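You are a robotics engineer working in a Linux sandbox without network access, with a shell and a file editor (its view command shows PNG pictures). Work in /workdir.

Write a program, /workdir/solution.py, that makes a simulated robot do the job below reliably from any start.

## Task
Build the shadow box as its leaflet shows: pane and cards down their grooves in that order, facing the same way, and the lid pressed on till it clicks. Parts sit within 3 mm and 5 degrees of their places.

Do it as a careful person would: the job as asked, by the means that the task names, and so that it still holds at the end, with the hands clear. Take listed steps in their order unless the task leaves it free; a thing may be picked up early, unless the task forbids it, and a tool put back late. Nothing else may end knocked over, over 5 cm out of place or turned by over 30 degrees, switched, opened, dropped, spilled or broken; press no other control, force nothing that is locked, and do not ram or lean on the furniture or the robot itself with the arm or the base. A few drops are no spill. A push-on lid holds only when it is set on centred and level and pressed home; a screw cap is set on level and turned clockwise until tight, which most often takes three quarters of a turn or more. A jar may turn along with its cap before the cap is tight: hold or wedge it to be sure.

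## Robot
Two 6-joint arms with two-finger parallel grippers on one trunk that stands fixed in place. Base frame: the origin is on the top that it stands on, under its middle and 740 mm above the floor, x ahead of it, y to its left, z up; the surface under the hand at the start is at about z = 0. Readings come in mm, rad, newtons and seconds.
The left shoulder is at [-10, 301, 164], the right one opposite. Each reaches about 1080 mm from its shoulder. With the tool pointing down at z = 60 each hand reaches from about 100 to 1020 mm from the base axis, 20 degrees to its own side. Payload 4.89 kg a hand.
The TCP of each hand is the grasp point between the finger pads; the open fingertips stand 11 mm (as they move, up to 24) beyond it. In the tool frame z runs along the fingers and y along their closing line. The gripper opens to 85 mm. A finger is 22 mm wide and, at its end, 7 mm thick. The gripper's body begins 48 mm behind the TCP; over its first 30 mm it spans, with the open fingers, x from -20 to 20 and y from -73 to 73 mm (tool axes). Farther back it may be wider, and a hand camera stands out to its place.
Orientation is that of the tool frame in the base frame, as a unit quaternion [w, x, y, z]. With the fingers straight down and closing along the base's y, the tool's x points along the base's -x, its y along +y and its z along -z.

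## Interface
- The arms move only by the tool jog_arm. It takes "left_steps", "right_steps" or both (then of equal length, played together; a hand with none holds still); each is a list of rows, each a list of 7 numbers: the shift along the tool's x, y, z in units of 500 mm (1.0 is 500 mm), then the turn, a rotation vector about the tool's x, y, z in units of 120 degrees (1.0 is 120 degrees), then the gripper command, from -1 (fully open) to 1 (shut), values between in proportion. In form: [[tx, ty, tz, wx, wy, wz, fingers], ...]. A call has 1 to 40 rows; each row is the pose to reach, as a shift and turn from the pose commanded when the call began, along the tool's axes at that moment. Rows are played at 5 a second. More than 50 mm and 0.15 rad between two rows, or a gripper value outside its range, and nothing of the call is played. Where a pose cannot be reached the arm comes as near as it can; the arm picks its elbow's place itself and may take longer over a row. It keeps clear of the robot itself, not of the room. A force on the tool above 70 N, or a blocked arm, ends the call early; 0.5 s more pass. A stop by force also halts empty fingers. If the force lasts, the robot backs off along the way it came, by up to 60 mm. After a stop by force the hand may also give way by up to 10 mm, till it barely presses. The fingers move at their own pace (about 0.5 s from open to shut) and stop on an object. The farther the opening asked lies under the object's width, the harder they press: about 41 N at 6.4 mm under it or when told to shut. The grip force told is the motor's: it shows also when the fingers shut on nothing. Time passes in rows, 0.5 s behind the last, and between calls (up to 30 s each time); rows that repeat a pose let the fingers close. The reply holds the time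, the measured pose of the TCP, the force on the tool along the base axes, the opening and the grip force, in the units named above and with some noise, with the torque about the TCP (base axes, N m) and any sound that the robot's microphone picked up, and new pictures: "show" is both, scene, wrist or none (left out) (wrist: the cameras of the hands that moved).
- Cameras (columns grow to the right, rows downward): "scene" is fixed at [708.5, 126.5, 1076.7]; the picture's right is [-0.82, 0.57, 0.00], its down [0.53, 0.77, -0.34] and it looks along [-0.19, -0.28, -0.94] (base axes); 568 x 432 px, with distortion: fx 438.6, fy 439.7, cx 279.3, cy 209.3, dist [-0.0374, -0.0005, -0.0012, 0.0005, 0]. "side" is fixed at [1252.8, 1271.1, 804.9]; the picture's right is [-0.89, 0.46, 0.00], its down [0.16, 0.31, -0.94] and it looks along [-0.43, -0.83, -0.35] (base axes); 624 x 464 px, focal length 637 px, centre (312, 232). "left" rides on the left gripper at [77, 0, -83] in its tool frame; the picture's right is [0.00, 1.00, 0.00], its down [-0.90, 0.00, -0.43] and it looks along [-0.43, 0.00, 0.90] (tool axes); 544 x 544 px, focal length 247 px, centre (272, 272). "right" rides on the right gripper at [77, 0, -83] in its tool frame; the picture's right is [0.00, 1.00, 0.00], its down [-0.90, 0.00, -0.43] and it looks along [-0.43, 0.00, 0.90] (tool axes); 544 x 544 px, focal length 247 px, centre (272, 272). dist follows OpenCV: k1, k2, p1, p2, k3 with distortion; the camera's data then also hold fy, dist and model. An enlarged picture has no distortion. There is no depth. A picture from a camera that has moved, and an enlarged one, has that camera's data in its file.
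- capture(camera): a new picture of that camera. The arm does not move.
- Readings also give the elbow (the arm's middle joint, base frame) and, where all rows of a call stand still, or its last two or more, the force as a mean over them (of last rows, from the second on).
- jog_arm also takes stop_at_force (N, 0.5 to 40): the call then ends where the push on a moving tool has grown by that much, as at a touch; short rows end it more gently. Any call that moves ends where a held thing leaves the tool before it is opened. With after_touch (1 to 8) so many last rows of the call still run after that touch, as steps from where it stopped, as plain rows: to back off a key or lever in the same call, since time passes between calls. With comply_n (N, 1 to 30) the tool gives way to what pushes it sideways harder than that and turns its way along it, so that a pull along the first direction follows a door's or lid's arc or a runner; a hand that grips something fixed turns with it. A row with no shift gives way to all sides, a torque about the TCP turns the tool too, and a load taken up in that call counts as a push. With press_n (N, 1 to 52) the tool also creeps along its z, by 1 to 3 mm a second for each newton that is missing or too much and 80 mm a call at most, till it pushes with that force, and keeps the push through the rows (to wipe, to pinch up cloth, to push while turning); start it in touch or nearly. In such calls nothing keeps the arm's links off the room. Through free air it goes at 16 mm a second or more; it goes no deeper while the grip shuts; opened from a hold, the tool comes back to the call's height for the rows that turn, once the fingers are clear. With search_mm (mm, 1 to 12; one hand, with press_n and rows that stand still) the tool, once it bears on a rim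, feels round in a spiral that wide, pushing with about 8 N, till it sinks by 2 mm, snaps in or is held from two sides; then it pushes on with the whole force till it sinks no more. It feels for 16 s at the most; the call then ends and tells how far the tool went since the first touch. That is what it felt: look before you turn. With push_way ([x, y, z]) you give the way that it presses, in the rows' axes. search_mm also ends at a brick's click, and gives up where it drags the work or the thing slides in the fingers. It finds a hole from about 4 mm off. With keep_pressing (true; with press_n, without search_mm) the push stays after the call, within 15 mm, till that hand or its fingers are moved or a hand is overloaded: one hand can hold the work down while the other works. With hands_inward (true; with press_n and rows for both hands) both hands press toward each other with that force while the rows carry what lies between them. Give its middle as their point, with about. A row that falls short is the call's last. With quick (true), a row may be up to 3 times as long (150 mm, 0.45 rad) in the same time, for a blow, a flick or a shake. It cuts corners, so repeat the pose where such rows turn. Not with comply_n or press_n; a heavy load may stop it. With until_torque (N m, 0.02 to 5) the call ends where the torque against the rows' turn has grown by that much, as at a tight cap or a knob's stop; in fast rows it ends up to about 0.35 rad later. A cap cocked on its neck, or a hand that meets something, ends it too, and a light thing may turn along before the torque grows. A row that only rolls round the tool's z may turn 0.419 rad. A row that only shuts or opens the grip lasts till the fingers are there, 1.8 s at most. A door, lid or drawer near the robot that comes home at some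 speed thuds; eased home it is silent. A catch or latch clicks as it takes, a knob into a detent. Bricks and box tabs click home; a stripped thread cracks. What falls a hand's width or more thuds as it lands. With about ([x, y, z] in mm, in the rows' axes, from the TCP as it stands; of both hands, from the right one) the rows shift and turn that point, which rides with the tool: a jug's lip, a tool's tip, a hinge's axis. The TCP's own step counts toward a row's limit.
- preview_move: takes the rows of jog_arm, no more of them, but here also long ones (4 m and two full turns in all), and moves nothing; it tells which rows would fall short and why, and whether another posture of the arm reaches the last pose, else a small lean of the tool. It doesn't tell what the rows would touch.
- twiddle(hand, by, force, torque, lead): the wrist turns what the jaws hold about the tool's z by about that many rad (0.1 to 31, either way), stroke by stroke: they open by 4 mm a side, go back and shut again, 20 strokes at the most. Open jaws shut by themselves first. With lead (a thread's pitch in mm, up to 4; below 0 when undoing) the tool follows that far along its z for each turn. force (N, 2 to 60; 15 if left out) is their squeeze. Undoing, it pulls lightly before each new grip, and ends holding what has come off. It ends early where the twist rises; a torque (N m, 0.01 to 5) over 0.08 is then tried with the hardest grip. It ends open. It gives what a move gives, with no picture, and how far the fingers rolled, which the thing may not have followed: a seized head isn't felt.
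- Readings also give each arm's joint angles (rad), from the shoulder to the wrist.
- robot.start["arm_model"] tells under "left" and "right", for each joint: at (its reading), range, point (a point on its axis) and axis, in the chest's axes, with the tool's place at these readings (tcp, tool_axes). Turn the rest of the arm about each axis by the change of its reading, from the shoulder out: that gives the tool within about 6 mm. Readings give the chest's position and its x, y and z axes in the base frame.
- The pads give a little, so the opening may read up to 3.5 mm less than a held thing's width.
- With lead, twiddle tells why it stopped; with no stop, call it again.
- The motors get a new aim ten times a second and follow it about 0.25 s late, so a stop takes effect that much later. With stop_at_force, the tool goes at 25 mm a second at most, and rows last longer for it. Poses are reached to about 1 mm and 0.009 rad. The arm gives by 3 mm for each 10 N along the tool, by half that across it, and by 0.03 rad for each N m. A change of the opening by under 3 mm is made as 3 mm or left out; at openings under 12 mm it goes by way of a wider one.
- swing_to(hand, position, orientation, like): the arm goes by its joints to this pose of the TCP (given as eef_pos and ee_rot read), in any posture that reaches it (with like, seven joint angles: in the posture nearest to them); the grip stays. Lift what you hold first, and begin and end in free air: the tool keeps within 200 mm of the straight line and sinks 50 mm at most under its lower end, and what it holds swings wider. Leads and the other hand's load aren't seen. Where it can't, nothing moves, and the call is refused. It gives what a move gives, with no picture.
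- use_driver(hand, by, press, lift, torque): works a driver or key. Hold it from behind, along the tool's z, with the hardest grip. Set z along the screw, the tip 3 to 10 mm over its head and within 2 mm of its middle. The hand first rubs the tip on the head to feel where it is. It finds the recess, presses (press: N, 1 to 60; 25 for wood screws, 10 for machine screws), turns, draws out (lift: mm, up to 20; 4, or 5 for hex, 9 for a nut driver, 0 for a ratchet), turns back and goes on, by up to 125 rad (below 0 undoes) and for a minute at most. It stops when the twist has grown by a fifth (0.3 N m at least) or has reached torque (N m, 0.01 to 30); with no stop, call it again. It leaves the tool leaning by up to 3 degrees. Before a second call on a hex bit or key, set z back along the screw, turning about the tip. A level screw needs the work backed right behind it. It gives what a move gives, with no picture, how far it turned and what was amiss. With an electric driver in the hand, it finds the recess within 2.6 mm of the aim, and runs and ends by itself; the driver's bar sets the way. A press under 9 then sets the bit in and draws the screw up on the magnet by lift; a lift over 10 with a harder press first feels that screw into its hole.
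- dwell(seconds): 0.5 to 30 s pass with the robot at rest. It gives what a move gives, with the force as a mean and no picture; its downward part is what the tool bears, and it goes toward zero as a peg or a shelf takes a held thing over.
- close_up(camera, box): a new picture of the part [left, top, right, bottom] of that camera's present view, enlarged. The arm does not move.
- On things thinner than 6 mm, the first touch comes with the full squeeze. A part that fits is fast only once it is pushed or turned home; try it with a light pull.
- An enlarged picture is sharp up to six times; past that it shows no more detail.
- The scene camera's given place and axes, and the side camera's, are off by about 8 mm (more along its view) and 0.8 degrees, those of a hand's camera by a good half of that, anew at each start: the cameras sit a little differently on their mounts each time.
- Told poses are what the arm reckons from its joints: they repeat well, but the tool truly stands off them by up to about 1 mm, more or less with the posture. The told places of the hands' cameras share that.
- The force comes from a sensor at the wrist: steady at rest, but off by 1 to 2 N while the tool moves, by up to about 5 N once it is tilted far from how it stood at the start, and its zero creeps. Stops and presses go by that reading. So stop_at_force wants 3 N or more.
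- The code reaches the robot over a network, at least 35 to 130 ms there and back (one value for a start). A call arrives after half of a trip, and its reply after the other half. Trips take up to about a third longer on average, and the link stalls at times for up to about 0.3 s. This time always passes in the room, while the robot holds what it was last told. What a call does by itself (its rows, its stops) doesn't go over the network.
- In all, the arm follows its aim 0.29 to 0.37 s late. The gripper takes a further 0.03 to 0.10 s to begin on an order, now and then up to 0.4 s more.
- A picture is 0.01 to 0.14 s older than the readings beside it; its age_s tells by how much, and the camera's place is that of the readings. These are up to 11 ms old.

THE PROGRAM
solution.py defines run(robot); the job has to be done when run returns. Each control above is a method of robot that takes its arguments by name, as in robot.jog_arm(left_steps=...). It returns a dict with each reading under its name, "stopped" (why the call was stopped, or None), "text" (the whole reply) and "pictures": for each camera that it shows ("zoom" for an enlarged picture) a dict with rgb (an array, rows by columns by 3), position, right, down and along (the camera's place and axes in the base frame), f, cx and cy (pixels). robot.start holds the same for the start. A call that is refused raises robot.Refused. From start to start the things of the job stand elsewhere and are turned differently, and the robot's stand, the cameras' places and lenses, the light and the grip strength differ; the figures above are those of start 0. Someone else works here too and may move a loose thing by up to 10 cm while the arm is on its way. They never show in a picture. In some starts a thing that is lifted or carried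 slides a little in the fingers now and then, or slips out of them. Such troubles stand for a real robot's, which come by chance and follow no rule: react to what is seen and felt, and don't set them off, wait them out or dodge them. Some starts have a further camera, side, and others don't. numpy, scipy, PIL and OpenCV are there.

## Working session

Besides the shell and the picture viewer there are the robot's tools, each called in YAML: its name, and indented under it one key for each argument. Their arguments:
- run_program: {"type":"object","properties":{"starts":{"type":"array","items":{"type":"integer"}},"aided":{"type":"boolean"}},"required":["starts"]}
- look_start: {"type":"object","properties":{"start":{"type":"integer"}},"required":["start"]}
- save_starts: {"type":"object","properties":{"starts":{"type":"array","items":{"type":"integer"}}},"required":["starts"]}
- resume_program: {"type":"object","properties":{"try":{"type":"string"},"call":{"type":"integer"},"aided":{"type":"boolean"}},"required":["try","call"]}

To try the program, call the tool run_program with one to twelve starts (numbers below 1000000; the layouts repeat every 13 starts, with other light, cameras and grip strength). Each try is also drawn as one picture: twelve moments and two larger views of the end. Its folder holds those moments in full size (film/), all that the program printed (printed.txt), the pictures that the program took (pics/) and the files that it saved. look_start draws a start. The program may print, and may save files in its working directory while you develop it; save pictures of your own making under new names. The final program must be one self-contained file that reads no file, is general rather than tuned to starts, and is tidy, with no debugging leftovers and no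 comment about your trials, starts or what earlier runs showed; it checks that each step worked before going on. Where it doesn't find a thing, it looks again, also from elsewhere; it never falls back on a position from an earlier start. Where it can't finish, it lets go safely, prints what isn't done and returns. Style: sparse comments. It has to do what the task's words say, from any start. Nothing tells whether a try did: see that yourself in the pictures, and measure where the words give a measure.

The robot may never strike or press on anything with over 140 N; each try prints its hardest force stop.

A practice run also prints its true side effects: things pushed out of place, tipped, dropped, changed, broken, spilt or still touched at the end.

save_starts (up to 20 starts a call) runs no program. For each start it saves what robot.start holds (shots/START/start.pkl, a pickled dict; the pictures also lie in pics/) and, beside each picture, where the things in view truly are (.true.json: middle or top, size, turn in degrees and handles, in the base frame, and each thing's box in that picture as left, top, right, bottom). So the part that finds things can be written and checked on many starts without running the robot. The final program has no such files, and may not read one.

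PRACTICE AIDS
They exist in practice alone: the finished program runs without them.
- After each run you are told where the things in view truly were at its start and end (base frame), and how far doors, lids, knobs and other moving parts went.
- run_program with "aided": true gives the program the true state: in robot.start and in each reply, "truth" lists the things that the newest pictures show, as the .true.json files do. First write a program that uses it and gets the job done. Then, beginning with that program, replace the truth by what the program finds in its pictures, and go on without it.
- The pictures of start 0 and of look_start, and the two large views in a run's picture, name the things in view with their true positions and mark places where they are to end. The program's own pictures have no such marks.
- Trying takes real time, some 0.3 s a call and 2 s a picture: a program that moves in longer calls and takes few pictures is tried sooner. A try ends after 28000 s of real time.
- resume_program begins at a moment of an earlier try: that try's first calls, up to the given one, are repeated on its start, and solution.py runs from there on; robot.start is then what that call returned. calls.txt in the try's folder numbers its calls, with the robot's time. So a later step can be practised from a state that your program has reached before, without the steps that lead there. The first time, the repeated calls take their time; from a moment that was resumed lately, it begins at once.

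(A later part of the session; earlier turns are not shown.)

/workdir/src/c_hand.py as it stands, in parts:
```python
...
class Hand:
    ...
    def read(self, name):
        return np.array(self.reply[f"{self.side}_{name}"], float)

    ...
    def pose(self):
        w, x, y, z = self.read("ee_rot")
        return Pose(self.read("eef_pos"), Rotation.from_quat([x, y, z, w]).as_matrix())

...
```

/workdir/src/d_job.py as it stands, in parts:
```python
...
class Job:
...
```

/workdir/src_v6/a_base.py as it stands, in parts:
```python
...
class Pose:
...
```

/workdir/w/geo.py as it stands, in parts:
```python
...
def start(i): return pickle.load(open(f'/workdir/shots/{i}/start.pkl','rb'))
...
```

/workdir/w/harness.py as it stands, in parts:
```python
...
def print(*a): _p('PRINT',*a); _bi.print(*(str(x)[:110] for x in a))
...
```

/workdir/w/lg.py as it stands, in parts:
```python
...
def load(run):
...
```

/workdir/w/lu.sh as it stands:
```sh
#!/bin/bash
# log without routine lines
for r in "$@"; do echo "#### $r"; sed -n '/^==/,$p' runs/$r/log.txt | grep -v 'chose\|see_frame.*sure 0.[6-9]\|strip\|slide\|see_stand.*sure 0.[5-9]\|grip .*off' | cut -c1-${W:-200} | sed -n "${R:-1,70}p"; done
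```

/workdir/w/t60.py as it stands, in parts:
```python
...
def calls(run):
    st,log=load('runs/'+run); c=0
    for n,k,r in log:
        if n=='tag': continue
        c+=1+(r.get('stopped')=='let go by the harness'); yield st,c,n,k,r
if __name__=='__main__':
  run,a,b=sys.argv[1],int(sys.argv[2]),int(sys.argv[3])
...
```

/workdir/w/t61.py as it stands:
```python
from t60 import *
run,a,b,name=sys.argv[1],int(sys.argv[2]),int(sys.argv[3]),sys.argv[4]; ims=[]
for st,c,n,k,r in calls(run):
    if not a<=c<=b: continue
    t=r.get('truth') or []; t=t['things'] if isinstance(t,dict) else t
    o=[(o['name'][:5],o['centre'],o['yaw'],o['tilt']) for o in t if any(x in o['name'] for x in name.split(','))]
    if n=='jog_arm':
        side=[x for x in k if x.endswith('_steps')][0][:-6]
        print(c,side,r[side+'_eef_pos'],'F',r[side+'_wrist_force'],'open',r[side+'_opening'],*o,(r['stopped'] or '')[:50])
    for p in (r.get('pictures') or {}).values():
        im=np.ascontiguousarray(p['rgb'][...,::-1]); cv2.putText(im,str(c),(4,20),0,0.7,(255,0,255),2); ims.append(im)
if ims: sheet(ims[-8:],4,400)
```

run_program:
  starts: [209,210,214,220]
  aided: true

```text
start 209: the program ran to its end; ended at 680 s after 260 calls; force stops 0; side effects: none; picture: runs/021_start209/film.png
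truly, at the start (base frame, mm): shadow box frame middle [445.0, -50.0, 70.0], turned 90.0 degrees; white rimmed pane middle [571.0, 170.0, 59.0], turned 90.0 degrees; black scenery card middle [501.0, -270.0, 59.0], turned 90.0 degrees; purple scenery card middle [471.0, 170.0, 59.0], turned 90.0 degrees; blue scenery card middle [580.0, -270.0, 59.0], turned 90.0 degrees; teal scenery card middle [420.0, -270.0, 59.0], turned 90.0 degrees; pink scenery card middle [370.0, 170.0, 59.0], turned 90.0 degrees; yellow scenery card middle [341.0, -270.0, 59.0], turned 90.0 degrees; shadow box lid middle [601.0, -54.0, 26.0], turned -76.0 degrees; shadow box board middle [470.0, -50.0, 13.0], turned 90.0 degrees; shadow box leaflet middle [183.0, -120.0, 133.0], turned 89.0 degrees
truly, at the end (base frame, mm): shadow box frame middle [444.0, -52.0, 70.0], turned 90.0 degrees; white rimmed pane middle [568.0, 168.0, 59.0], turned 90.0 degrees; black scenery card middle [502.0, -272.0, 59.0], turned 90.0 degrees; purple scenery card middle [468.0, 168.0, 59.0], turned 90.0 degrees; blue scenery card middle [580.0, -272.0, 59.0], turned 90.0 degrees; teal scenery card middle [449.0, -269.0, 26.0], turned 90.0 degrees; pink scenery card middle [426.0, -54.0, 73.0], turned 90.0 degrees; yellow scenery card middle [417.0, -53.0, 73.0], turned 90.0 degrees; shadow box lid middle [600.0, -56.0, 26.0], turned -76.0 degrees
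yellow: toppled by the harness
pink: toppled by the harness
pink: the left arm did not get through: stopped in row 13 (left hand): the held thing left the tool; the comma
pink: the left arm did not get through: stopped in row 11 (left hand): the held thing left the tool; the comma
teal: toppled by the harness
Not done: teal, blue, purple, black, pane, lid. Stopped because the fingers can't get at a dropped piece where

start 210: the program ran to its end; ended at 148 s after 69 calls; force stops 0; side effects: none; picture: runs/021_start210/film.png
truly, at the start (base frame, mm): shadow box frame middle [445.0, -100.0, 70.0], turned 90.0 degrees; white rimmed pane middle [574.0, 97.0, 59.0], turned 90.0 degrees; black scenery card middle [502.0, -343.0, 59.0], turned 90.0 degrees; purple scenery card middle [474.0, 98.0, 59.0], turned 90.0 degrees; blue scenery card middle [581.0, -343.0, 59.0], turned 90.0 degrees; teal scenery card middle [421.0, -342.0, 59.0], turned 90.0 degrees; pink scenery card middle [373.0, 98.0, 59.0], turned 90.0 degrees; yellow scenery card middle [342.0, -342.0, 59.0], turned 90.0 degrees; shadow box lid middle [599.0, -148.0, 26.0], turned -60.0 degrees; shadow box leaflet middle [180.0, -116.0, 133.0], turned 88.0 degrees; shadow box board middle [472.0, -122.0, 13.0], turned 90.0 degrees
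truly, at the end (base frame, mm): shadow box frame middle [445.0, -100.0, 70.0], turned 90.0 degrees; white rimmed pane middle [574.0, 97.0, 59.0], turned 90.0 degrees; black scenery card middle [502.0, -343.0, 59.0], turned 90.0 degrees; purple scenery card middle [474.0, 98.0, 59.0], turned 90.0 degrees; blue scenery card middle [581.0, -343.0, 59.0], turned 90.0 degrees; teal scenery card middle [421.0, -342.0, 59.0], turned 90.0 degrees; pink scenery card middle [373.0, 98.0, 59.0], turned 90.0 degrees; yellow scenery card middle [320.0, -333.0, 23.0], turned 68.0 degrees; shadow box lid middle [599.0, -148.0, 26.0], turned -60.0 degrees; shadow box leaflet middle [180.0, -116.0, 133.0], turned 88.0 degrees; shadow box board middle [472.0, -122.0, 13.0], turned 90.0 degrees
yellow: toppled by the harness
yellow: the left arm did not get through: it fell short
yellow: the left arm did not get through: it fell short
yellow: the left arm did not get through: it fell short
yellow: the left arm did not get through: it fell short
yellow: the left arm did not get through: it fell short
Not done: yellow, pink, teal, blue, purple, black, pane, lid. Stopped because the yellow piece could not be fi
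The hands could not be parked: the left arm did not get through: it fell short.

start 214: the program ran to its end; ended at 1078 s after 398 calls; force stops 0; side effects: none; picture: runs/021_start214/film.png
truly, at the start (base frame, mm): shadow box frame middle [445.0, 0.0, 70.0], turned 90.0 degrees; white rimmed pane middle [571.0, 220.0, 59.0], turned 90.0 degrees; black scenery card middle [501.0, -220.0, 59.0], turned 90.0 degrees; purple scenery card middle [472.0, 220.0, 59.0], turned 90.0 degrees; blue scenery card middle [580.0, -220.0, 59.0], turned 90.0 degrees; teal scenery card middle [420.0, -220.0, 59.0], turned 90.0 degrees; pink scenery card middle [370.0, 220.0, 59.0], turned 90.0 degrees; yellow scenery card middle [341.0, -220.0, 59.0], turned 90.0 degrees; shadow box lid middle [580.0, 0.0, 26.0], turned 90.0 degrees; shadow box board middle [470.0, 0.0, 13.0], turned 90.0 degrees
truly, at the end (base frame, mm): shadow box frame middle [445.0, 0.0, 70.0], turned 90.0 degrees; white rimmed pane middle [571.0, 220.0, 59.0], turned 90.0 degrees; black scenery card middle [502.0, -220.0, 59.0], turned 90.0 degrees; purple scenery card middle [472.0, 220.0, 59.0], turned 90.0 degrees; blue scenery card middle [580.0, -220.0, 59.0], turned 90.0 degrees; teal scenery card middle [449.0, -217.0, 26.0], turned 90.0 degrees; pink scenery card middle [427.0, 0.0, 73.0], turned 90.0 degrees; yellow scenery card middle [418.0, 1.0, 73.0], turned 90.0 degrees; shadow box lid middle [580.0, 0.0, 26.0], turned 90.0 degrees
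yellow: toppled by the harness
pink: toppled by the harness
pink: it does not go into its groove
teal: toppled by the harness
teal: the left arm did not get through: it fell short
teal: the left arm did not get through: it fell short
teal: the left arm did not get through: it fell short
teal: the left arm did not get through: it fell short
teal: the left arm did not get through: it fell short
Not done: teal, blue, purple, black, pane, lid. Stopped because the teal piece could not be fitted.

start 220: the program ran to its end; ended at 477 s after 187 calls; force stops 0; side effects: none; picture: runs/021_start220/film.png
truly, at the start (base frame, mm): shadow box frame middle [445.0, -100.0, 70.0], turned 90.0 degrees; white rimmed pane middle [582.0, 130.0, 59.0], turned 89.0 degrees; black scenery card middle [506.0, -309.0, 59.0], turned 89.0 degrees; purple scenery card middle [483.0, 132.0, 59.0], turned 89.0 degrees; blue scenery card middle [585.0, -310.0, 59.0], turned 89.0 degrees; teal scenery card middle [425.0, -307.0, 59.0], turned 89.0 degrees; pink scenery card middle [381.0, 133.0, 59.0], turned 89.0 degrees; yellow scenery card middle [346.0, -306.0, 59.0], turned 89.0 degrees; shadow box lid middle [614.0, -38.0, 26.0], turned 88.0 degrees; shadow box leaflet middle [175.0, -77.0, 133.0], turned 90.0 degrees
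truly, at the end (base frame, mm): shadow box frame middle [445.0, -100.0, 70.0], turned 90.0 degrees; white rimmed pane middle [582.0, 130.0, 59.0], turned 89.0 degrees; black scenery card middle [507.0, -309.0, 59.0], turned 89.0 degrees; purple scenery card middle [483.0, 131.0, 59.0], turned 89.0 degrees; blue scenery card middle [584.0, -310.0, 59.0], turned 89.0 degrees; teal scenery card middle [454.0, -298.0, 26.0], turned 89.0 degrees; pink scenery card middle [427.0, -100.0, 73.0], turned 90.0 degrees; yellow scenery card middle [418.0, -100.0, 73.0], turned 90.0 degrees; shadow box lid middle [614.0, -38.0, 26.0], turned 88.0 degrees
yellow: toppled by the harness
pink: toppled by the harness
teal: toppled by the harness
Not done: teal, blue, purple, black, pane, lid. Stopped because the fingers can't get at a dropped piece where
```

```bash
cd /workdir && export PYTHONPATH=$PYTHONPATH:w && python3 w/t60.py 021_start210 28 50 | cut -c1-170; R=1,60 W=170 w/lu.sh 021_start209; R=1,60 W=170 w/lu.sh 021_start214 | tail -32
```

```text
29 right 11 [ 239.4 -269.8  639.2] z [ 0.  0. -1.] hd 0 q [ 0.08 -0.34  0.    0.97  0.63  1.57  0.08] spare 77 
30 left 27 [ 289.1 -336.4  255.3] z [-0.   -0.17 -0.99] hd -90 q [ 1.08  0.63  0.    1.02  1.8   1.49 -0.48] spare 86 
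32 left 8 [ 340.7 -337.3  142.9] z [-0.   -0.17 -0.99] hd -90 q [ 1.02  0.73  0.    1.13  2.01  1.48 -0.54] spare 111 
33 left 4 [ 340.8 -337.6  105.3] z [-0.   -0.18 -0.98] hd -90 q [ 1.02  0.76  0.    1.19  2.1   1.48 -0.55] spare 122 
34 left 4 [ 340.8 -337.6  105.5] z [-0.   -0.18 -0.98] hd -90 q [ 1.02  0.76  0.    1.19  2.1   1.48 -0.55] spare 122 
35 left 3 [ 340.5 -337.4  129.3] z [-0.   -0.18 -0.98] hd -90 q [ 1.02  0.74  0.    1.16  2.05  1.48 -0.55] spare 116 
36 left 4 [ 324.6 -335.2  121.5] z [ 0.21 -0.18 -0.96] hd -91 q [ 1.1   0.71  0.    1.28  2.24  1.67 -0.52] spare 144 
37 left 4 [ 324.6 -335.2  121.4] z [ 0.21 -0.18 -0.96] hd -91 q [ 1.1   0.71  0.    1.28  2.24  1.67 -0.52] spare 144 
38 left 9 [ 314.9 -335.6  164.5] z [ 0.21 -0.18 -0.96] hd -91 q [ 1.11  0.66  0.    1.24  2.15  1.68 -0.5 ] spare 134 
39 left 2 [ 314.9 -335.6  164.4] z [ 0.21 -0.18 -0.96] hd -91 q [ 1.11  0.66  0.    1.24  2.15  1.68 -0.5 ] spare 134 
40 right 2 [ 239.5 -269.8  639.2] z [ 0.  0. -1.] hd 0 q [ 0.08 -0.34  0.    0.97  0.64  1.57  0.08] spare 77 
41 left 4 [ 314.9 -335.6  164.5] z [ 0.21 -0.18 -0.96] hd -91 q [ 1.11  0.66  0.    1.24  2.15  1.68 -0.5 ] spare 134 
42 left 4 [ 307.4 -328.1  203.1] z [ 0.2  -0.18 -0.96] hd -91 q [ 1.11  0.61  0.    1.22  2.08  1.67 -0.5 ] spare 129 
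43 left 8 [ 308.1 -328.   330.2] z [ 0.2  -0.18 -0.96] hd -91 q [ 1.11  0.58  0.    0.95  1.77  1.67 -0.5 ] spare 72 
44 left 24 [ 305.2 -305.5  341.2] z [ 0.2  -0.17 -0.97] hd -87 q [ 1.1   0.52  0.    1.    1.76  1.68 -0.45] spare 83 
45 left 2 [ 305.1 -305.7  341.2] z [ 0.2  -0.17 -0.97] hd -87 q [ 1.1   0.52  0.    1.    1.76  1.68 -0.45] spare 83 
46 right 2 [ 239.5 -269.8  639.2] z [ 0.  0. -1.] hd 0 q [ 0.08 -0.34  0.    0.97  0.64  1.57  0.08] spare 77 
47 left 4 [ 305.1 -305.7  341.2] z [ 0.2  -0.17 -0.97] hd -87 q [ 1.1   0.52  0.    1.    1.76  1.68 -0.45] spare 83 
48 left 4 [ 305.1 -305.7  341.2] z [ 0.2  -0.17 -0.97] hd -87 q [ 1.1   0.52  0.    1.    1.76  1.68 -0.45] spare 83 
49 left 23 [ 305.1 -305.7  341.2] z [ 0.2  -0.17 -0.97] hd -87 q [ 1.1   0.52  0.    1.    1.76  1.68 -0.45] spare 83 
50 left 2 [ 305.1 -305.7  341.2] z [ 0.2  -0.17 -0.97] hd -87 q [ 1.1   0.52  0.    1.    1.76  1.68 -0.45] spare 83 
#### 021_start209
== yellow 28 365 MB
  topple 1
PRINT yellow: toppled by the harness
  53 hunt yellow [ 411.6 -268.3   38.4] 9.4 sure 0.25 err [-6.2  1.6  1.5] 9.4 tilt 90
  59 hunt yellow [ 415.8 -268.1   34.3] 16.0 sure 0.38 err [-2.8  0.9  1.7] 16.0 tilt 90
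  lies n [0.13, 0.04, -0.99] up [0.99, 0.02, 0.13] corners [33. 38. 24. 20.]
  shut 67 right [ 362.1 -198.    45.4] [0.29, -0.66, -0.69] F [1.  2.8 2.6] open 11.3
  69 scooped right off [ 1.  -3.  -4.1] tilt 96 tip [  0.   57.4 -46.6] tool z [0.29, -0.65, -0.7] grip 34.7 2.1
  74 hunt yellow [490.3 148.2 327. ] -179.8 sure 0.85 err [ 0.4 -0.4  0.5] 0.2 tilt 66
  shut 77 left [489.9 140.9 332.8] [0.0, -0.71, -0.7] F [ 1.8  1.5 -0.6] open 2.1
  end [-27.   0.   3.] 90.0 0
== pink 93 476 MB
  topple -1
PRINT pink: toppled by the harness
  117 hunt pink [271.4 164.7   3.8] 179.0 sure 0.63 err [-0.3 -0.5  1.5] -2.0 tilt 105
  124 hunt pink [271.2 164.7   3.4] 179.6 sure 0.81 err [-0.6 -0.5  1.4] -1.4 tilt 105
  lies n [-0.26, 0.0, 0.97] up [-0.97, -0.02, -0.26] corners [ 3.  2. 28. 29.]
  shut 129 left [367.6 239.8  45.7] [-0.52, -0.42, -0.74] F [-0.1  1.9  2.7] open 5.3
   [stop] 130 stopped in row 13 (left hand): the held thing left the tool; the commanded pose is now the [367.8, 239.3, 115.3] [0.7, 0.1, 0.0] [-0.04, 0.0, -0.01]
PRINT pink: the left arm did not get through: stopped in row 13 (left hand): the held thing left the tool; the commanded pose is now the measured one
  145 hunt pink [368.1 164.6  29. ] -0.4 sure 0.54 err [-0.3 -0.2  1.3] -2.4 tilt 105
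  152 hunt pink [368.  164.8  28.9] -1.0 sure 0.73 err [-0.3  0.   1.3] -3.0 tilt 105
  lies n [-0.25, 0.0, 0.97] up [-0.97, -0.04, -0.25] corners [ 4.  2. 27. 29.]
  shut 163 left [367.  238.5  44.8] [-0.52, -0.44, -0.74] F [1.4 2.1 2.1] open 5.3
   [stop] 164 stopped in row 11 (left hand): the held thing left the tool; the commanded pose is now the [367.0, 237.6, 95.6] [1.1, 0.4, -0.5] [-0.08, 0.07, -0.03]
PRINT pink: the left arm did not get through: stopped in row 11 (left hand): the held thing left the tool; the commanded pose is now the measured one
  179 hunt pink [366.5 163.5  29.6] -0.4 sure 0.60 err [0.4 0.1 1.3] -4.4 tilt 105
  186 hunt pink [366.4 163.4  28.9] -0.4 sure 0.72 err [0.2 0.1 1.1] -4.4 tilt 105
  lies n [-0.26, 0.0, 0.97] up [-0.96, -0.07, -0.26] corners [ 3.  1. 27. 29.]
  shut 192 left [359.6  89.9  45.1] [0.14, 0.72, -0.68] F [-0.8  0.4  4.2] open 8.7
  194 scooped left off [-4.2 -1.1 -0.1] tilt 104 tip [  0. -60. -93.] tool z [0.14, 0.71, -0.69] grip 35.0 2.1
  199 hunt pink [490.4  61.2 346.6] 179.7 sure 0.80 err [ 0.7  0.  -0.2] -0.3 tilt 47
  shut 204 right [490.3  66.8 347.5] [0.01, 0.61, -0.79] F [ 0.  -1.6  0.7] open 1.6
  end [-18.  -2.   3.] 90.0 0
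== teal 220 476 MB
  topple 1
PRINT teal: toppled by the harness
  246 hunt teal [ 399.9 -269.8   26.7] -154.7 sure 0.51 err [ 0.9 -0.4  1.6] 25.3 tilt 90
  252 hunt teal [ 400.3 -270.3   25.6] 174.6 sure 0.64 err [ 1.3 -0.9  0.4] -5.4 tilt 90
  lies n [0.02, -0.0, -1.0] up [1.0, 0.01, 0.02] corners [28. 28. 26. 27.]
  252 see_stand black [ 505.4 -271.9  109.8] 0.3 sure 0.49 err [1.7 0.1 0.8] 0.3 tilt 3
  end [   5. -217.  -44.] 90.0 90
PRINT Not done: teal, blue, purple, black, pane, lid. Stopped because the fingers can't get at a dropped piece where it lies.
END 260 476 MB
PRINT pink: it does not go into its groove
   [stop] 199 stopped in row 11 (right hand): the force on the tool changed by as much as was asked; the [370.9, 222.2, 123.8] [0.5, -0.2, 0.2] [0.03, 0.07, 0.0]
  213 hunt pink [381.1 225.2  30.3] 0.4 sure 0.48 err [ 0.7  0.1 -1.1] -10.6 tilt 105
  220 hunt pink [380.9 225.3  30.6] -0.0 sure 0.42 err [ 0.6  0.3 -1. ] -11.0 tilt 105
  lies n [-0.26, 0.0, 0.97] up [-0.95, -0.2, -0.25] corners [ 8.  1. 26. 33.]
  shut 231 left [365.7 296.1  44.2] [-0.33, -0.48, -0.81] F [-2.  -0.8  1.3] open 9.6
  233 scooped left off [ 1.9 -2.   2.3] tilt 143 tip [  0.   65.  -91.3] tool z [-0.33, -0.47, -0.82] grip 20.3 1.9
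  239 hunt pink [490.  52. 314.] -0.2 sure 0.89 err [ 0.2 -0.4 -0.4] -1.2 tilt 83
  shut 242 right [489.7  55.7 317.9] [-0.0, 0.95, -0.3] F [-2.4 -1.4  0.8] open 1.6
  end [-18.   0.   3.] 90.0 0
== teal 258 457 MB
  topple 1
PRINT teal: toppled by the harness
  286 hunt teal [ 499.  -217.6   25.2] 148.2 sure 0.68 err [-0.  -0.5 -0.7] -31.8 tilt 90
  293 hunt teal [ 499.  -217.7   25.6] 17.6 sure 0.82 err [ 0.  -0.5 -0.6] 17.6 tilt 90
  lies n [0.0, 0.0, -1.0] up [1.0, -0.0, 0.0] corners [26. 27. 26. 26.]
PRINT teal: the left arm did not get through: it fell short
  310 hunt teal [ 398.9 -217.2   25.4] -174.5 sure 0.62 err [-0.1 -0.3  0.1] 5.5 tilt 90
  317 hunt teal [ 399.  -217.4   25.3] -173.0 sure 0.75 err [ 0.  -0.5 -0.6] 7.0 tilt 90
  lies n [0.0, 0.0, -1.0] up [1.0, -0.0, 0.0] corners [27. 27. 26. 26.]
PRINT teal: the left arm did not get through: it fell short
  334 hunt teal [ 499.1 -217.4   26.9] 15.8 sure 0.61 err [ 0.1 -0.3  0.2] 15.8 tilt 90
  341 hunt teal [ 499.  -217.5   25.5] 19.0 sure 0.80 err [ 0.  -0.4 -0.7] 19.0 tilt 90
  lies n [0.0, 0.0, -1.0] up [1.0, -0.0, 0.0] corners [26. 27. 26. 26.]
PRINT teal: the left arm did not get through: it fell short
  358 hunt teal [ 399.3 -216.9   24.9] -179.9 sure 0.53 err [ 0.3 -0.  -0.2] 0.1 tilt 90
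  365 hunt teal [ 398.9 -217.3   25.2] 140.5 sure 0.79 err [-0.1 -0.4 -0.7] -39.5 tilt 90
  lies n [0.0, -0.0, -1.0] up [1.0, -0.0, 0.0] corners [26. 26. 26. 26.]
PRINT teal: the left arm did not get through: it fell short
  382 hunt teal [ 498.9 -217.4   27. ] 7.0 sure 0.60 err [-0.1 -0.3  0.1] 7.0 tilt 90
  389 hunt teal [ 499.  -217.6   25.6] -17.5 sure 0.79 err [ 0.  -0.4 -0.5] -17.5 tilt 90
  lies n [0.0, -0.0, -1.0] up [1.0, -0.0, 0.0] corners [27. 27. 26. 26.]
```

```bash
cd /workdir && export PYTHONPATH=$PYTHONPATH:w && python3 w/t60.py 021_start214 293 300 | cut -c1-170; python3 w/t61.py 021_start209 124 131 pink | cut -c1-200; python3 - <<'E'
import pickle,glob
for s in range(13):
    st=pickle.load(open(f'shots/{s}/start.pkl','rb')); print(s,{c:[round(v) for v in p['position']] for c,p in st['pictures'].items() if c in('scene','side')})
E
cat > w/t71.py <<'E'
"""why no plan for a logged state"""
from t60 import *
run=sys.argv[1]; st,log=load('runs/'+run); S=[k[1] for n,k,a in log if n=='tag' and k[0]=='state'][int(sys.argv[2])]
class R: start=st
j=Job(R); j.frame=Pose(*S['frame']); j.lid=S['lid'] and Pose(*S['lid']); j.stands={c:s and Pose(*s) for c,s in S['stands'].items()}; j.groove=S['groove']; j.leaflet=cKDTree(S['leaflet']); card=Pose(*S['card']); j.hand=j.hands[0]
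if __name__=='__main__':
    src=open('w/t57.py').read().split('\n',3)[3].replace('[:3]:','[:8]:'); exec(src)
E
python3 w/t71.py 021_start209 -1; echo; python3 w/t71.py 021_start220 -1
```

```text
294 right 13 [ 238.9 -269.3  639.7] z [ 0. -0. -1.] hd 0 q [ 0.09 -0.34  0.    0.97  0.64  1.57  0.09] spare 77 
295 left 25 [307.5 -59.4 463.6] z [ 0.24  0.36 -0.9 ] hd -34 q [1.02 0.27 0.   0.97 1.04 1.98 0.47] spare 77 
296 left 2 [307.6 -59.2 463.9] z [ 0.24  0.36 -0.9 ] hd -34 q [1.02 0.27 0.   0.97 1.04 1.98 0.47] spare 77 
297 right 2 [ 239.  -269.4  639.6] z [ 0. -0. -1.] hd 0 q [ 0.09 -0.34  0.    0.97  0.64  1.57  0.09] spare 77 
298 left 4 [307.6 -59.2 463.8] z [ 0.24  0.36 -0.9 ] hd -34 q [1.02 0.27 0.   0.97 1.04 1.98 0.47] spare 77 
299 left 4 [307.2 -60.  467.1] z [ 0.24  0.36 -0.9 ] hd -34 q [1.02 0.27 0.   0.95 1.03 1.98 0.47] spare 74 
300 left 14 [240.7 269.7 640.4] z [ 0.  0. -1.] hd 0 q [ 0.09 -0.33  0.    0.96  0.63  1.57  0.09] spare 75 
125 left [398.8, 264.1, 330.1] F [1.0, -0.2, 0.4] open 26.5 ('pink ', [320.0, 166.0, 15.0], 91.0, 105) 
126 left [399.5, 263.6, 84.1] F [0.9, 0.3, 0.6] open 26.5 ('pink ', [320.0, 166.0, 15.0], 91.0, 105) 
127 left [373.3, 242.9, 47.3] F [1.4, 0.4, 0.4] open 26.5 ('pink ', [320.0, 166.0, 15.0], 91.0, 105) 
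128 left [367.3, 240.2, 45.8] F [1.4, -0.1, 0.2] open 26.5 ('pink ', [320.0, 166.0, 15.0], 91.0, 105) 
129 left [367.6, 239.8, 45.7] F [-0.1, 1.9, 2.7] open 5.3 ('pink ', [316.0, 163.0, 16.0], 92.0, 107) 
130 left [367.8, 239.3, 115.3] F [0.7, 0.1, 0.0] open 0.0 ('pink ', [320.0, 163.0, 15.0], 92.0, 105) stopped in row 13 (left hand): the held thing left
131 left [367.8, 239.3, 115.2] F [1.0, 0.1, -0.3] open 0.0 ('pink ', [320.0, 163.0, 15.0], 92.0, 105) 
0 {'scene': [708, 126, 1077], 'side': [1253, 1271, 805]}
1 {'scene': [463, -87, 1125], 'side': [1012, 617, 563]}
2 {'scene': [713, -107, 1088], 'side': [779, 650, 488]}
3 {'scene': [886, -98, 1427], 'side': [855, 1256, 514]}
4 {'scene': [845, 205, 1041], 'side': [822, 799, 521]}
5 {'scene': [715, -51, 1101], 'side': [888, -1005, 670]}
6 {'scene': [864, 26, 1046], 'side': [1102, 1361, 873]}
7 {'scene': [888, -150, 1058], 'side': [1071, -744, 421]}
8 {'scene': [732, 15, 1095], 'side': [757, -733, 453]}
9 {'scene': [911, 20, 1411], 'side': [806, -784, 515]}
10 {'scene': [913, 322, 1422], 'side': [818, -684, 527]}
11 {'scene': [876, -59, 1087], 'side': [962, 1134, 725]}
12 {'scene': [821, -180, 1056], 'side': [763, -888, 390]}
[ 0.52 -0.5  -0.7 ] [-0.7 -0.7 -0. ] 1.7 [  0.  63. -93.] [(4, -45), (4, -34)] [True, True]
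[-0.21  0.78 -0.59] [1.  0.3 0. ] 2.5 [  0. -60. -53.] [(7, -300), (1, -48)] [True, True]
[-0.21  0.78 -0.59] [-1.  -0.3 -0. ] 2.5 [  0. -60. -53.] [(7, -300), (1, -48)] [True, True]
[ 0.01  0.71 -0.71] [1. 0. 0.] 0.9 [  0. -57. -32.] [(7, -252), (1, -51)] [True, True]
[ 0.01  0.71 -0.71] [-1. -0. -0.] 0.9 [  0. -57. -32.] [(7, -252), (1, -51)] [True, True]
[-0.18  0.68 -0.71] [1.  0.3 0. ] 0.4 [  0. -57. -71.] [(7, -257), (1, -52)] [True, True]
[-0.18  0.68 -0.71] [-1.  -0.3 -0. ] 0.4 [  0. -57. -71.] [(7, -257), (1, -52)] [True, True]
[ 0.62  0.36 -0.7 ] [-0.5  0.9 -0. ] 1.9 [  0. -65. -91.] [(7, -52), (7, -157)] [True, True]

[ 0.22  0.78 -0.58] [-1.   0.3 -0. ] 2.3 [  0. -60. -90.] [(7, -260), (0, -33)] [True, True]
[ 0.42  0.7  -0.58] [-0.9  0.5 -0. ] 1.9 [  0. -61. -88.] [(7, -213), (7, -33)] [True, True]
[ 0.37  0.61 -0.7 ] [-0.9  0.5 -0. ] 1.6 [  0. -61. -88.] [(7, -188), (0, -34)] [True, True]
[-0.34  0.62 -0.71] [0.9 0.5 0. ] 0.7 [  0. -61. -55.] [(7, -296), (0, -42)] [True, True]
[-0.39  0.71 -0.59] [-0.9 -0.5 -0. ] 0.9 [  0. -61. -37.] [(7, -339), (0, -43)] [True, True]
[ 0.61 -0.36 -0.7 ] [-0.5 -0.9 -0. ] 0.5 [  0.  65. -84.] [(4, -43), (4, -56)] [False, True]
[-0.39  0.71 -0.59] [0.9 0.5 0. ] 0.7 [  0. -59. -57.] [(7, -329), (0, -45)] [True, True]
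[ 0.2   0.68 -0.7 ] [-1.   0.3 -0. ] 2.2 [  0. -60. -90.] [(7, -230), (0, -46)] [True, True]
```

```bash
cd /workdir && for d in runs/00[4-9]* runs/01[0-6]*; do if [ -f $d/log.txt ]; then n=$(grep -c "drop at row\|offset\|topple" $d/log.txt); echo "$d harness=$n $(grep -c '^==' $d/log.txt) | $(grep 'left the tool' $d/log.txt | grep stop\] | sed 's/.*the \[/[/' | cut -d']' -f1 | tr '\n' ' ') $(grep -h 'Not done' $d/printed.txt | cut -c1-90)"; else echo "$d $(tr '\n' ' ' < $d/printed.txt | cut -c1-220)"; fi; done
```

```text
runs/004_start1 ['stopped', 'text', 'taken', 'truth', 'pictures'] taken ['stopped', 'text', '2.18 times; it has an f, cx and cy of its own', 'truth', 'pictures'] 
runs/005_start1 mount [-4.1594e+00  2.3683e+00  5.8195e+00  5.6000e-03  7.9000e-03 -6.0000e-03] [444.66 -50.38 128.88] 0.05649144685275907 0.9763636363636363 yellow at grasp [-0.51 -0.   -0.19] [-0.0031  0.0002  0.0008] [ 0.   0.3 -0.5]
runs/006_start1 mount [-4.1955e+00  2.3193e+00  6.0765e+00  5.4000e-03  8.2000e-03 -6.4000e-03] [444.68 -50.45 128.61] 0.08638752100842062 0.9672727272727273 yellow at grasp [ 0.07 -0.2  -0.25] [ 0.0003  0.0002 -0.0014] [ 0.2  0.5 -0.2]
runs/007_start1 == yellow left 90 -10 87 left mount [-4.3574e+00  2.4264e+00  6.0704e+00  5.8000e-03  8.8000e-03 -6.0000e-03] [444.67 -50.43 128.61] 0.07 0.9764065335753176  shut None 2.1 33.0 [-1.1  0.   0.6]  slide [-0.2  0.2 -2.8] 90
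runs/007_start2 == yellow left -90 -10 89 left mount [ 1.5849e+00 -2.5695e+00  7.9514e+00 -2.6000e-03 -2.0000e-04  5.3000e-03] [ 444.4  -100.59  129.37] -0.22 0.9855855855855856    [stop] 17 stopped in row 20 (left hand): the arm was bl
runs/008_start0 == yellow left -90 -10 0 35 89 left mount [ 1.4560e+00 -1.8731e+00 -2.7290e+00  3.0000e-04  3.3000e-03  2.2000e-03] [445.13 -50.26 129.07] -0.24 0.9811643835616438 [445.0, -50.0, 70.0]  shut None 2.0 33.6 [-1.7  0.3  0.6
runs/008_start10 == yellow right 90 -10 0 35 99 right mount [ 4.5344e+00 -2.9136e+00  4.6172e+00 -1.0000e-03 -6.1000e-03 -3.2000e-03] [444.72  99.48 127.31] 0.17 0.9796610169491525 [445.0, 100.0, 70.0]  shut None 2.1 14.9 [-1.5 -0.6  1.6
runs/008_start2 == yellow left -90 -10 0 35 57 left mount [ 1.9919e+00 -2.3624e+00  8.4871e+00 -1.4000e-03 -1.7000e-03  1.3000e-03] [ 444.29 -100.55  128.9 ] 0.02 0.9765342960288809 [445.0, -100.0, 70.0]  shut None 1.9 14.6 [-1.6 -0.8  
runs/009_start0   5 locate box frame [448.5 -53.8 128.8] -0.1 sure 0.84 err [ 3.5 -3.8 -1.2] -0.1 tilt 0 == yellow 5   5 locate yellow [ 354.7 -278.8  109.1] 0.4 sure 0.81 err [ 2.2 -3.8  0.1] -0.6 tilt 2   mount [ 2.2 -2.5 -2.6] [-0.2 
runs/009_start10   5 locate box frame [442.5 100.7 133.4] -0.3 sure 0.71 err [-2.5  0.7  3.4] -0.3 tilt 0 == yellow 5   5 locate yellow [ 348.6 -111.3  111.8] 0.4 sure 0.71 err [-3.   0.7  2.8] -0.6 tilt 2   mount [-2.1  0.1  6.3] [ 0.1 
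runs/010_start101   5 locate box frame [443.9 102.5 138.6] -0.2 sure 0.66 err [-1.1  2.5  8.6] -0.2 tilt 0 == yellow 5   5 locate yellow [ 350.5 -109.6  115.9] 0.4 sure 0.71 err [-0.7  2.4  6.9] -0.6 tilt 2   mount [-4.4 -1.2  9.5] [ 0.8 
runs/010_start102   5 locate box frame [445.3  52.9 129.2] -0.1 sure 0.76 err [ 0.3  2.9 -0.8] -0.1 tilt 0 == yellow 5   5 locate yellow [ 348.  -157.   107.7] -0.1 sure 0.67 err [ 0.3  3.  -1.3] -0.1 tilt 2 
runs/010_start103   5 locate box frame [449.  -95.7 126.5] -0.0 sure 0.76 err [ 4.   4.3 -3.5] -0.0 tilt 0 == yellow 5   5 locate yellow [ 350.  -301.2  108.7] -0.9 sure 0.78 err [ 1.9  4.8 -0.2] 0.1 tilt 2   mount [-6.2 -5.  -4.6] [-0.6 
runs/010_start104   5 locate box frame [442.  -45.7 129.6] -0.1 sure 0.34 err [-3.   4.3 -0.4] -0.1 tilt 0 == yellow 5   5 locate yellow [ 353.4 -269.1  108.6] 1.0 sure 0.56 err [ 1.3  5.9 -0.4] 0.0 tilt 2 
runs/010_start105   5 locate box frame [446.4 -48.  135.4] 0.1 sure 0.74 err [1.4 2.  5.4] 0.1 tilt 0 == yellow 5   5 locate yellow [ 345.3 -270.2  112.2] -0.1 sure 0.75 err [ 3.  -0.2  3.2] -0.1 tilt 2   mount [-2.2 -2.   3.9] [ 0.3 -0.2
runs/010_start106   5 locate box frame [ 446.2 -101.2  128.8] 0.1 sure 0.82 err [ 1.2 -1.2 -1.2] 0.1 tilt 0 == yellow 5   5 locate yellow [ 344.3 -343.   109.4] -0.1 sure 0.76 err [ 0.5 -1.   0.5] -0.1 tilt 2   mount [-0.3 -2.3 -1.2] [-0.
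runs/010_start107   5 locate box frame [446.1  95.7 132.5] 0.8 sure 0.60 err [ 1.1 -4.3  2.5] 0.8 tilt 0 == yellow 5   5 locate yellow [ 346.6 -126.9  111.2] 0.5 sure 0.64 err [ 4.2 -6.9  2.2] 0.5 tilt 2   mount [ 3.5 -0.8  2. ] [ 0.5 -0.
runs/010_start108   5 locate box frame [452.5  51.6 131.7] 0.2 sure 0.66 err [7.5 1.6 1.7] 0.2 tilt 0 == yellow 5   5 locate yellow [ 356.4 -174.6  110.8] -0.1 sure 0.77 err [8.1 1.4 1.9] -0.1 tilt 2   mount [ 0.  -4.3 -2.4] [ 0.5 -0.3  0
runs/010_start109   5 locate box frame [435.8  97.  134.3] -0.2 sure 0.70 err [-9.2 -3.   4.3] -0.2 tilt 0 == yellow 5   5 locate yellow [ 341.6 -141.6  113.1] 0.2 sure 0.66 err [-10.4  -3.6   4.1] -0.8 tilt 2    [moved] 6 shadow box fram
runs/010_start110   5 locate box frame [449.7  -0.4 120.6] -0.5 sure 0.69 err [ 4.7 -0.4 -9.4] -0.5 tilt 0 == yellow 5   5 locate yellow [ 344.4 -217.3  105. ] 0.3 sure 0.64 err [ 1.9  2.7 -4. ] 0.3 tilt 2   mount [  2.3  -0.2 -10.4] [-0.
runs/010_start111   5 locate box frame [449.4 -49.2 134.7] -0.3 sure 0.75 err [4.4 0.8 4.7] -0.3 tilt 0 == yellow 5   5 locate yellow [ 347.7 -295.5  111. ] -0.4 sure 0.81 err [4.4 0.5 2. ] -0.4 tilt 2 
runs/010_start112   5 locate box frame [437.5  44.  130.7] -0.2 sure 0.70 err [-7.5 -6.   0.7] -0.2 tilt 0 == yellow 5   5 locate yellow [ 348.6 -159.3  109.5] 0.0 sure 0.51 err [-8.2 -6.3  0.6] 0.0 tilt 2   mount [7.4 3.  8.8] [-0.2 -0.1
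runs/011_start113 harness=2 3 |  
runs/011_start114 harness=2 8 |    [stop  
runs/011_start115 harness=2 7 |  
runs/011_start116 harness=2 2 |  
runs/011_start117 harness=2 7 |  
runs/011_start118 harness=2 7 |  
runs/011_start119 harness=2 7 |  
runs/011_start120 harness=2 7 |    [stop    [stop  
runs/011_start121 harness=2 5 |  
runs/011_start122 harness=2 7 |  
runs/011_start123 harness=2 7 |  
runs/011_start124 harness=2 7 |  
runs/012_start125 harness=1 1 |  Not done: yellow, pink, teal, blue, purple, black, pane, lid. Stopped because -1.004705882
runs/012_start126 harness=1 1 |  Not done: yellow, pink, teal, blue, purple, black, pane, lid. Stopped because -1.007058823
runs/012_start127 harness=1 1 |  Not done: yellow, pink, teal, blue, purple, black, pane, lid. Stopped because -1.004705882
runs/012_start128 harness=1 1 |  Not done: yellow, pink, teal, blue, purple, black, pane, lid. Stopped because -1.004705882
runs/013_start125 harness=1 1 |  Not done: yellow, pink, teal, blue, purple, black, pane, lid. Stopped because the yellow p
runs/013_start126 harness=2 2 |  
runs/013_start127 harness=2 2 |  Not done: pink, teal, blue, purple, black, pane, lid. Stopped because the pink piece could
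runs/013_start128 harness=2 2 | [376.8, 276.7, 243.4  
runs/014_start129 harness=3 8 | [380.7, 137.0, 205.2    [stop  Not done: lid. Stopped because the lid could not be fitted.
runs/014_start130 harness=3 8 |  
runs/014_start131 harness=3 8 |  
runs/014_start132 harness=1 1 |  Not done: yellow, pink, teal, blue, purple, black, pane, lid. Stopped because the fingers 
runs/014_start133 harness=3 8 |  
runs/015_start129 harness=0 1 |  
runs/016_start201 teal: the right arm did not get through: stopped in row 10 (right hand): the held thing left the tool; the commanded pose is now the measured one teal: it could not be passed to the other hand Not done: teal, blue, purpl
runs/016_start202 
runs/016_start203 
runs/016_start204 
runs/016_start205 teal: the left arm did not get through: stopped in row 7 (left hand): the held thing left the tool; the commanded pose is now the measured one blue: the right arm did not get through: stopped in row 10 (right hand): the 
runs/016_start206 
```

```bash
cd /workdir && for d in runs/00[5-9]* runs/01[0-9]* runs/02[01]*; do cat $d/printed.txt $d/log.txt 2>/dev/null | grep -h 'left the tool' | grep 'stop\]' | sed "s|^ *|$d |" | sed 's/stopped in row//; s/the held thing left.*now *t*h*e*//' | cut -c1-120; done | sort -u; cat runs/016_start205/printed.txt | cut -c1-200
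```

```text
runs/006_start1 [stop] 36  8 (left hand):  measured one
runs/008_start0 [stop] 174  5 (right hand):  measured one
runs/009_start0 [stop] 125  6 (right hand): the held thing left the tool; the commanded  [462.9, -112.7, 270.4] [0.0, -0
runs/010_start106 [stop] 26  7 (left hand): the held thing left the tool; the commanded p [341.2, -338.3, 221.6] [0.8, 0
runs/010_start107 [stop] 124  6 (right hand): the held thing left the tool; the commanded  [500.7, -116.9, 210.5] [-0.4,
runs/011_start114 [stop] 194  10 (right hand): the held thing left the tool; the commanded [577.1, 34.7, 205.4] [-0.1, 0
runs/011_start120 [stop] 70  6 (right hand): the held thing left the tool; the commanded  [579.4, -115.7, 217.4] [0.4, 0
runs/011_start120 [stop] 84  8 (right hand): the held thing left the tool; the commanded  [470.7, 315.2, 240.2] [-0.2, 1
runs/013_start128 [stop] 148  8 (right hand):  [376.8, 276.7, 243.4] [0.5, -0.4, 0.6] [0.04, 0.07, 0.03]
runs/014_start129 [stop] 256  6 (left hand):   [579.8, 122.9, 204.2] [-1.4, 0.9, 0.4] [-0.16, -0.19, -0.01]
runs/014_start129 [stop] 70  6 (right hand):  [380.7, 137.0, 205.2] [-0.5, -0.1, -0.1] [0.04, -0.06, 0.01]
runs/020_start209 [stop] 107  11 (left hand):  [351.0, -197.4, 97.3] [1.0, 1.2, -0.7] [-0.26, -0.01, -0.03]
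runs/020_start220 [stop] 539  6 (right hand):  [529.0, -230.5, 330.0] [-0.7, -0.2, -0.5] [0.0, -0.11, -0.05]
runs/021_start209 [stop] 130  13 (left hand):  [367.8, 239.3, 115.3] [0.7, 0.1, 0.0] [-0.04, 0.0, -0.01]
runs/021_start209 [stop] 164  11 (left hand):  [367.0, 237.6, 95.6] [1.1, 0.4, -0.5] [-0.08, 0.07, -0.03]
teal: the left arm did not get through: stopped in row 7 (left hand): the held thing left the tool; the commanded pose is now the measured one
blue: the right arm did not get through: stopped in row 10 (right hand): the held thing left the tool; the commanded pose is now the measured one
pane: the left arm did not get through: stopped in row 7 (left hand): the held thing left the tool; the commanded pose is now the measured one
```

```bash
cd /workdir && sed -n '/^== pink/,/^PRINT pink: it does/p' runs/021_start214/log.txt | cut -c1-190
```

```text
== pink 93 457 MB
  chose left -90 [-0.   4.2 -3.4] room 58
  95 see_stand pink [370.2 219.6 108.7] -0.1 sure 0.79 err [ 0.2 -0.4 -0.3] -0.1 tilt 0
  98 grip left off [-0.2  0.4  0. ] tilt 0 tip [ -0.   -0.  -27.2] tool z [-0.0, -0.17, -0.99] grip 19.4 1.6
  topple -1
PRINT pink: toppled by the harness
  117 hunt pink [286.  205.6   5.1] -0.5 sure 0.45 err [ 0.3 -0.4 -1.2] -11.5 tilt 105
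  124 hunt pink [286.  205.6   5.2] -0.1 sure 0.50 err [ 0.3 -0.4 -1.2] -11.1 tilt 105
  lies n [-0.26, 0.0, 0.97] up [-0.95, -0.2, -0.25] corners [ 8.  1. 26. 33.]
  shut 133 left [365.7 296.7  43.9] [-0.34, -0.47, -0.81] F [-1.5 -0.2  1.9] open 9.6
  135 scooped left off [ 2.7 -2.2  3.4] tilt 143 tip [  0.   65.  -91.3] tool z [-0.34, -0.47, -0.82] grip 20.4 1.9
  141 hunt pink [491.1  53.6 312.3] 0.1 sure 0.82 err [0.1 0.4 0.3] -1.9 tilt 84
  shut 150 right [491.4  55.1 314.8] [0.0, 0.96, -0.28] F [-3.4 -1.4  0.3] open 1.6
  150 grip right off [-0.1 -0.4 -0.3] tilt 84 tip [  0.4  -1.8 -24.8] tool z [0.0, 0.96, -0.28] grip 19.4 1.6
  155 see_frame box frame [445.5  -0.4 129.3] 0.0 sure 0.69 err [ 0.5 -0.4 -0.7] 0.0 tilt 0
  162 slide right off [ 0.2 -0.3 -0. ] tilt 0 tip [  0.4  -1.8 -24.8] tool z [0.0, -0.18, -0.98] grip 19.5 1.6
   [stop] 163 stopped in row 15 (right hand): the force on the tool changed by as much as was asked; the [428.2, 0.4, 227.5] [0.6, 0.9, -0.4] [-0.03, 0.09, -0.01]
  166 see_frame box frame [445.3  -0.2 129.3] -0.1 sure 0.69 err [ 0.3 -0.2 -0.7] -0.1 tilt 0
  170 slide right off [ 0.7 -0.8 -0.1] tilt 0 tip [  0.4  -1.8 -24.8] tool z [0.01, -0.18, -0.98] grip 20.2 1.6
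   [stop] 171 stopped in row 16 (right hand): the force on the tool changed by as much as was asked; the [427.7, 4.2, 226.6] [0.6, 0.2, -0.2] [-0.04, 0.1, -0.01]
  174 see_frame box frame [445.6  -0.4 129. ] 0.0 sure 0.65 err [ 0.6 -0.4 -1. ] 0.0 tilt 0
  175 slide right off [0.  0.1 0.4] tilt 0 tip [  0.4  -1.8 -24.8] tool z [0.0, -0.18, -0.98] grip 19.7 1.6
   [stop] 176 stopped in row 17 (right hand): the force on the tool changed by as much as was asked; the [428.3, 1.0, 226.7] [0.6, -0.2, -0.3] [0.03, 0.1, 0.0]
  179 see_frame box frame [445.7  -0.4 129.2] 0.0 sure 0.69 err [ 0.7 -0.4 -0.8] 0.0 tilt 0
  180 slide right off [-0.  -0.6 -0.3] tilt 0 tip [  0.4  -1.8 -24.8] tool z [0.0, -0.18, -0.98] grip 18.9 1.6
   [stop] 181 stopped in row 15 (right hand): the force on the tool changed by as much as was asked; the [428.0, 6.2, 228.4] [0.6, -0.3, 0.4] [0.02, 0.11, -0.01]
  184 see_frame box frame [445.5  -0.3 129.4] 0.0 sure 0.71 err [ 0.5 -0.3 -0.6] 0.0 tilt 0
  190 slide right off [ 0.7 -0.7  0.7] tilt 0 tip [  0.4  -1.8 -24.8] tool z [-0.0, -0.18, -0.98] grip 19.3 1.6
   [stop] 191 stopped in row 15 (right hand): the force on the tool changed by as much as was asked; the [427.6, -1.6, 228.3] [0.7, -0.2, -0.3] [0.03, 0.12, -0.01]
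PRINT pink: it does not go into its groove
```

```bash
cd /workdir && export PYTHONPATH=$PYTHONPATH:w && cat > w/t72.py <<'E'
from t60 import *
run,a,b,name=sys.argv[1],int(sys.argv[2]),int(sys.argv[3]),sys.argv[4]
np.set_printoptions(precision=3,suppress=True)
for st,c,n,k,r in calls(run):
    if not a<=c<=b or n!='jog_arm': continue
    t=r.get('truth') or []; t=t['things'] if isinstance(t,dict) else t
    o=[(o['centre'],o['yaw'],o['tilt']) for o in t if name in o['name']]
    side=[x for x in k if x.endswith('_steps')][0][:-6]
    class R: start=st
    h=Hand(R,side); h.reply=r
    print(c,side,h.pose.p,'y',h.pose.R[:,1],'F',r[side+'_wrist_force'],*o,(r['stopped'] or '')[:20])
E
python3 w/t72.py 021_start214 141 164 pink; python3 w/t72.py 021_start214 239 256 pink; python3 w/t61.py 021_start214 139 175 pink >/dev/null
```

```text
142 right [491.3  17.4 319.3] y [ 1.    -0.002  0.009] F [-2.5, -0.9, 0.2] ([491.0, 103.0, 307.0], 93.0, 84) 
143 right [491.5  55.2 314.8] y [ 1.    -0.002  0.009] F [-2.8, -1.3, 0.3] ([491.0, 103.0, 307.0], 92.0, 84) 
144 right [491.5  55.1 314.8] y [ 1.    -0.002  0.009] F [-2.9, -1.2, 0.4] ([491.0, 103.0, 307.0], 92.0, 84) 
145 right [491.5  55.1 314.8] y [ 1.    -0.002  0.009] F [-3.0, -1.3, 0.3] ([491.0, 103.0, 307.0], 92.0, 84) 
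146 right [491.5  55.1 314.8] y [ 1.    -0.002  0.009] F [-2.8, -1.3, 0.3] ([491.0, 103.0, 307.0], 92.0, 84) 
147 right [491.5  55.1 314.8] y [ 1.    -0.002  0.009] F [-2.9, -1.4, 0.4] ([491.0, 103.0, 307.0], 92.0, 84) 
148 right [491.5  55.1 314.8] y [ 1.    -0.002  0.009] F [-3.0, -1.5, 0.5] ([491.0, 103.0, 307.0], 92.0, 84) 
149 right [491.5  55.1 314.8] y [ 1.    -0.002  0.009] F [-3.0, -1.2, 0.4] ([491.0, 103.0, 307.0], 92.0, 84) 
150 right [491.4  55.1 314.8] y [ 1.    -0.001  0.01 ] F [-3.4, -1.4, 0.3] ([491.0, 103.0, 307.0], 95.0, 84) 
151 left [490.1 174.4 375.3] y [1.    0.003 0.005] F [-1.9, 0.6, 0.4] ([492.0, 103.0, 307.0], 95.0, 84) 
152 left [489.8 259.  405.8] y [1.    0.004 0.004] F [-1.4, -0.1, 0.0] ([492.0, 104.0, 307.0], 95.0, 84) 
153 left [240.5 270.6 640.1] y [ 0.002  1.    -0.002] F [-0.9, -1.0, -0.3] ([492.0, 103.0, 307.0], 95.0, 84) 
154 right [428.   -0.3 271.9] y [ 1.    -0.008  0.004] F [0.5, 0.1, -0.6] ([428.0, -3.0, 223.0], 90.0, 0) 
156 right [428.   -0.1 240.8] y [1.    0.    0.004] F [0.5, 0.6, 0.0] ([428.0, -3.0, 192.0], 90.0, 0) 
157 right [428.   -0.1 240.8] y [1.    0.    0.004] F [0.5, 0.4, 0.0] ([428.0, -3.0, 192.0], 90.0, 0) 
158 right [428.   -0.1 240.8] y [1.    0.    0.004] F [0.5, 0.5, 0.1] ([428.0, -3.0, 192.0], 90.0, 0) 
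159 right [428.   -0.1 240.8] y [1.    0.    0.004] F [0.6, 0.5, 0.0] ([428.0, -3.0, 192.0], 90.0, 0) 
160 right [428.   -0.1 240.8] y [1.    0.    0.004] F [0.5, 0.6, 0.0] ([428.0, -3.0, 192.0], 90.0, 0) 
161 right [428.   -0.1 240.8] y [1.    0.    0.004] F [0.7, 0.5, -0.1] ([428.0, -3.0, 192.0], 90.0, 0) 
162 right [428.   -0.1 240.8] y [1.    0.    0.004] F [0.6, 0.4, 0.0] ([428.0, -3.0, 192.0], 90.0, 0) 
163 right [428.2   0.4 227.5] y [1.    0.    0.004] F [0.6, 0.9, -0.4] ([428.0, -3.0, 179.0], 90.0, 0) stopped in row 15 (r
164 right [427.7   1.5 273.3] y [1.    0.    0.003] F [0.6, 0.4, -0.9] ([428.0, -2.0, 225.0], 90.0, 0) 
240 right [489.1  17.7 323. ] y [1.    0.001 0.006] F [-2.7, -1.1, 0.5] ([490.0, 102.0, 308.0], 91.0, 83) 
241 right [489.7  55.8 318. ] y [1.    0.001 0.006] F [-2.2, -1.1, 0.8] ([490.0, 102.0, 308.0], 91.0, 83) 
242 right [489.7  55.7 317.9] y [1.    0.002 0.005] F [-2.4, -1.4, 0.8] ([490.0, 102.0, 308.0], 92.0, 83) 
243 left [489.7 174.  374.8] y [ 1.    -0.002  0.003] F [-1.7, -0.7, 0.7] ([490.0, 102.0, 308.0], 92.0, 83) 
244 left [489.5 258.5 406. ] y [ 1.    -0.002  0.003] F [-1.9, 0.0, 0.8] ([490.0, 102.0, 308.0], 92.0, 83) 
245 left [240.4 269.9 640. ] y [ 0.002  1.    -0.002] F [-0.8, -1.1, -0.5] ([490.0, 102.0, 308.0], 92.0, 83) 
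246 right [427.4   4.1 270.8] y [ 1.    -0.002 -0.006] F [0.5, 0.3, -0.2] ([427.0, 0.0, 224.0], 90.0, 0) 
248 right [427.6   4.  239.6] y [ 1.    -0.002 -0.003] F [0.3, -0.7, 0.0] ([427.0, 0.0, 193.0], 90.0, 0) 
249 right [427.6   4.  239.6] y [ 1.    -0.01  -0.005] F [0.5, -0.2, -0.4] ([427.0, 0.0, 192.0], 89.0, 0) 
250 right [427.2   4.3 212. ] y [ 1.    -0.01  -0.003] F [1.3, -0.3, -0.5] ([427.0, 0.0, 165.0], 90.0, 0) 
251 right [427.1   4.1 157.1] y [ 1.    -0.01  -0.003] F [0.3, -0.1, -0.3] ([427.0, 0.0, 110.0], 90.0, 0) 
252 right [427.1   4.1 157.1] y [ 1.    -0.01  -0.003] F [0.6, 0.0, -0.4] ([427.0, 0.0, 73.0], 90.0, 0) 
253 right [427.2   3.9 196.8] y [ 1.    -0.01  -0.003] F [0.5, -0.4, -0.9] ([427.0, 0.0, 73.0], 90.0, 0) 
254 right [444.9   4.  270.5] y [ 1.    -0.002 -0.003] F [0.6, 0.1, -0.8] ([427.0, 0.0, 73.0], 90.0, 0) 
256 right [427.4   3.6 258.6] y [ 1.    -0.001  0.003] F [0.4, 0.4, -0.3] ([427.0, 0.0, 73.0], 90.0, 0) 
```

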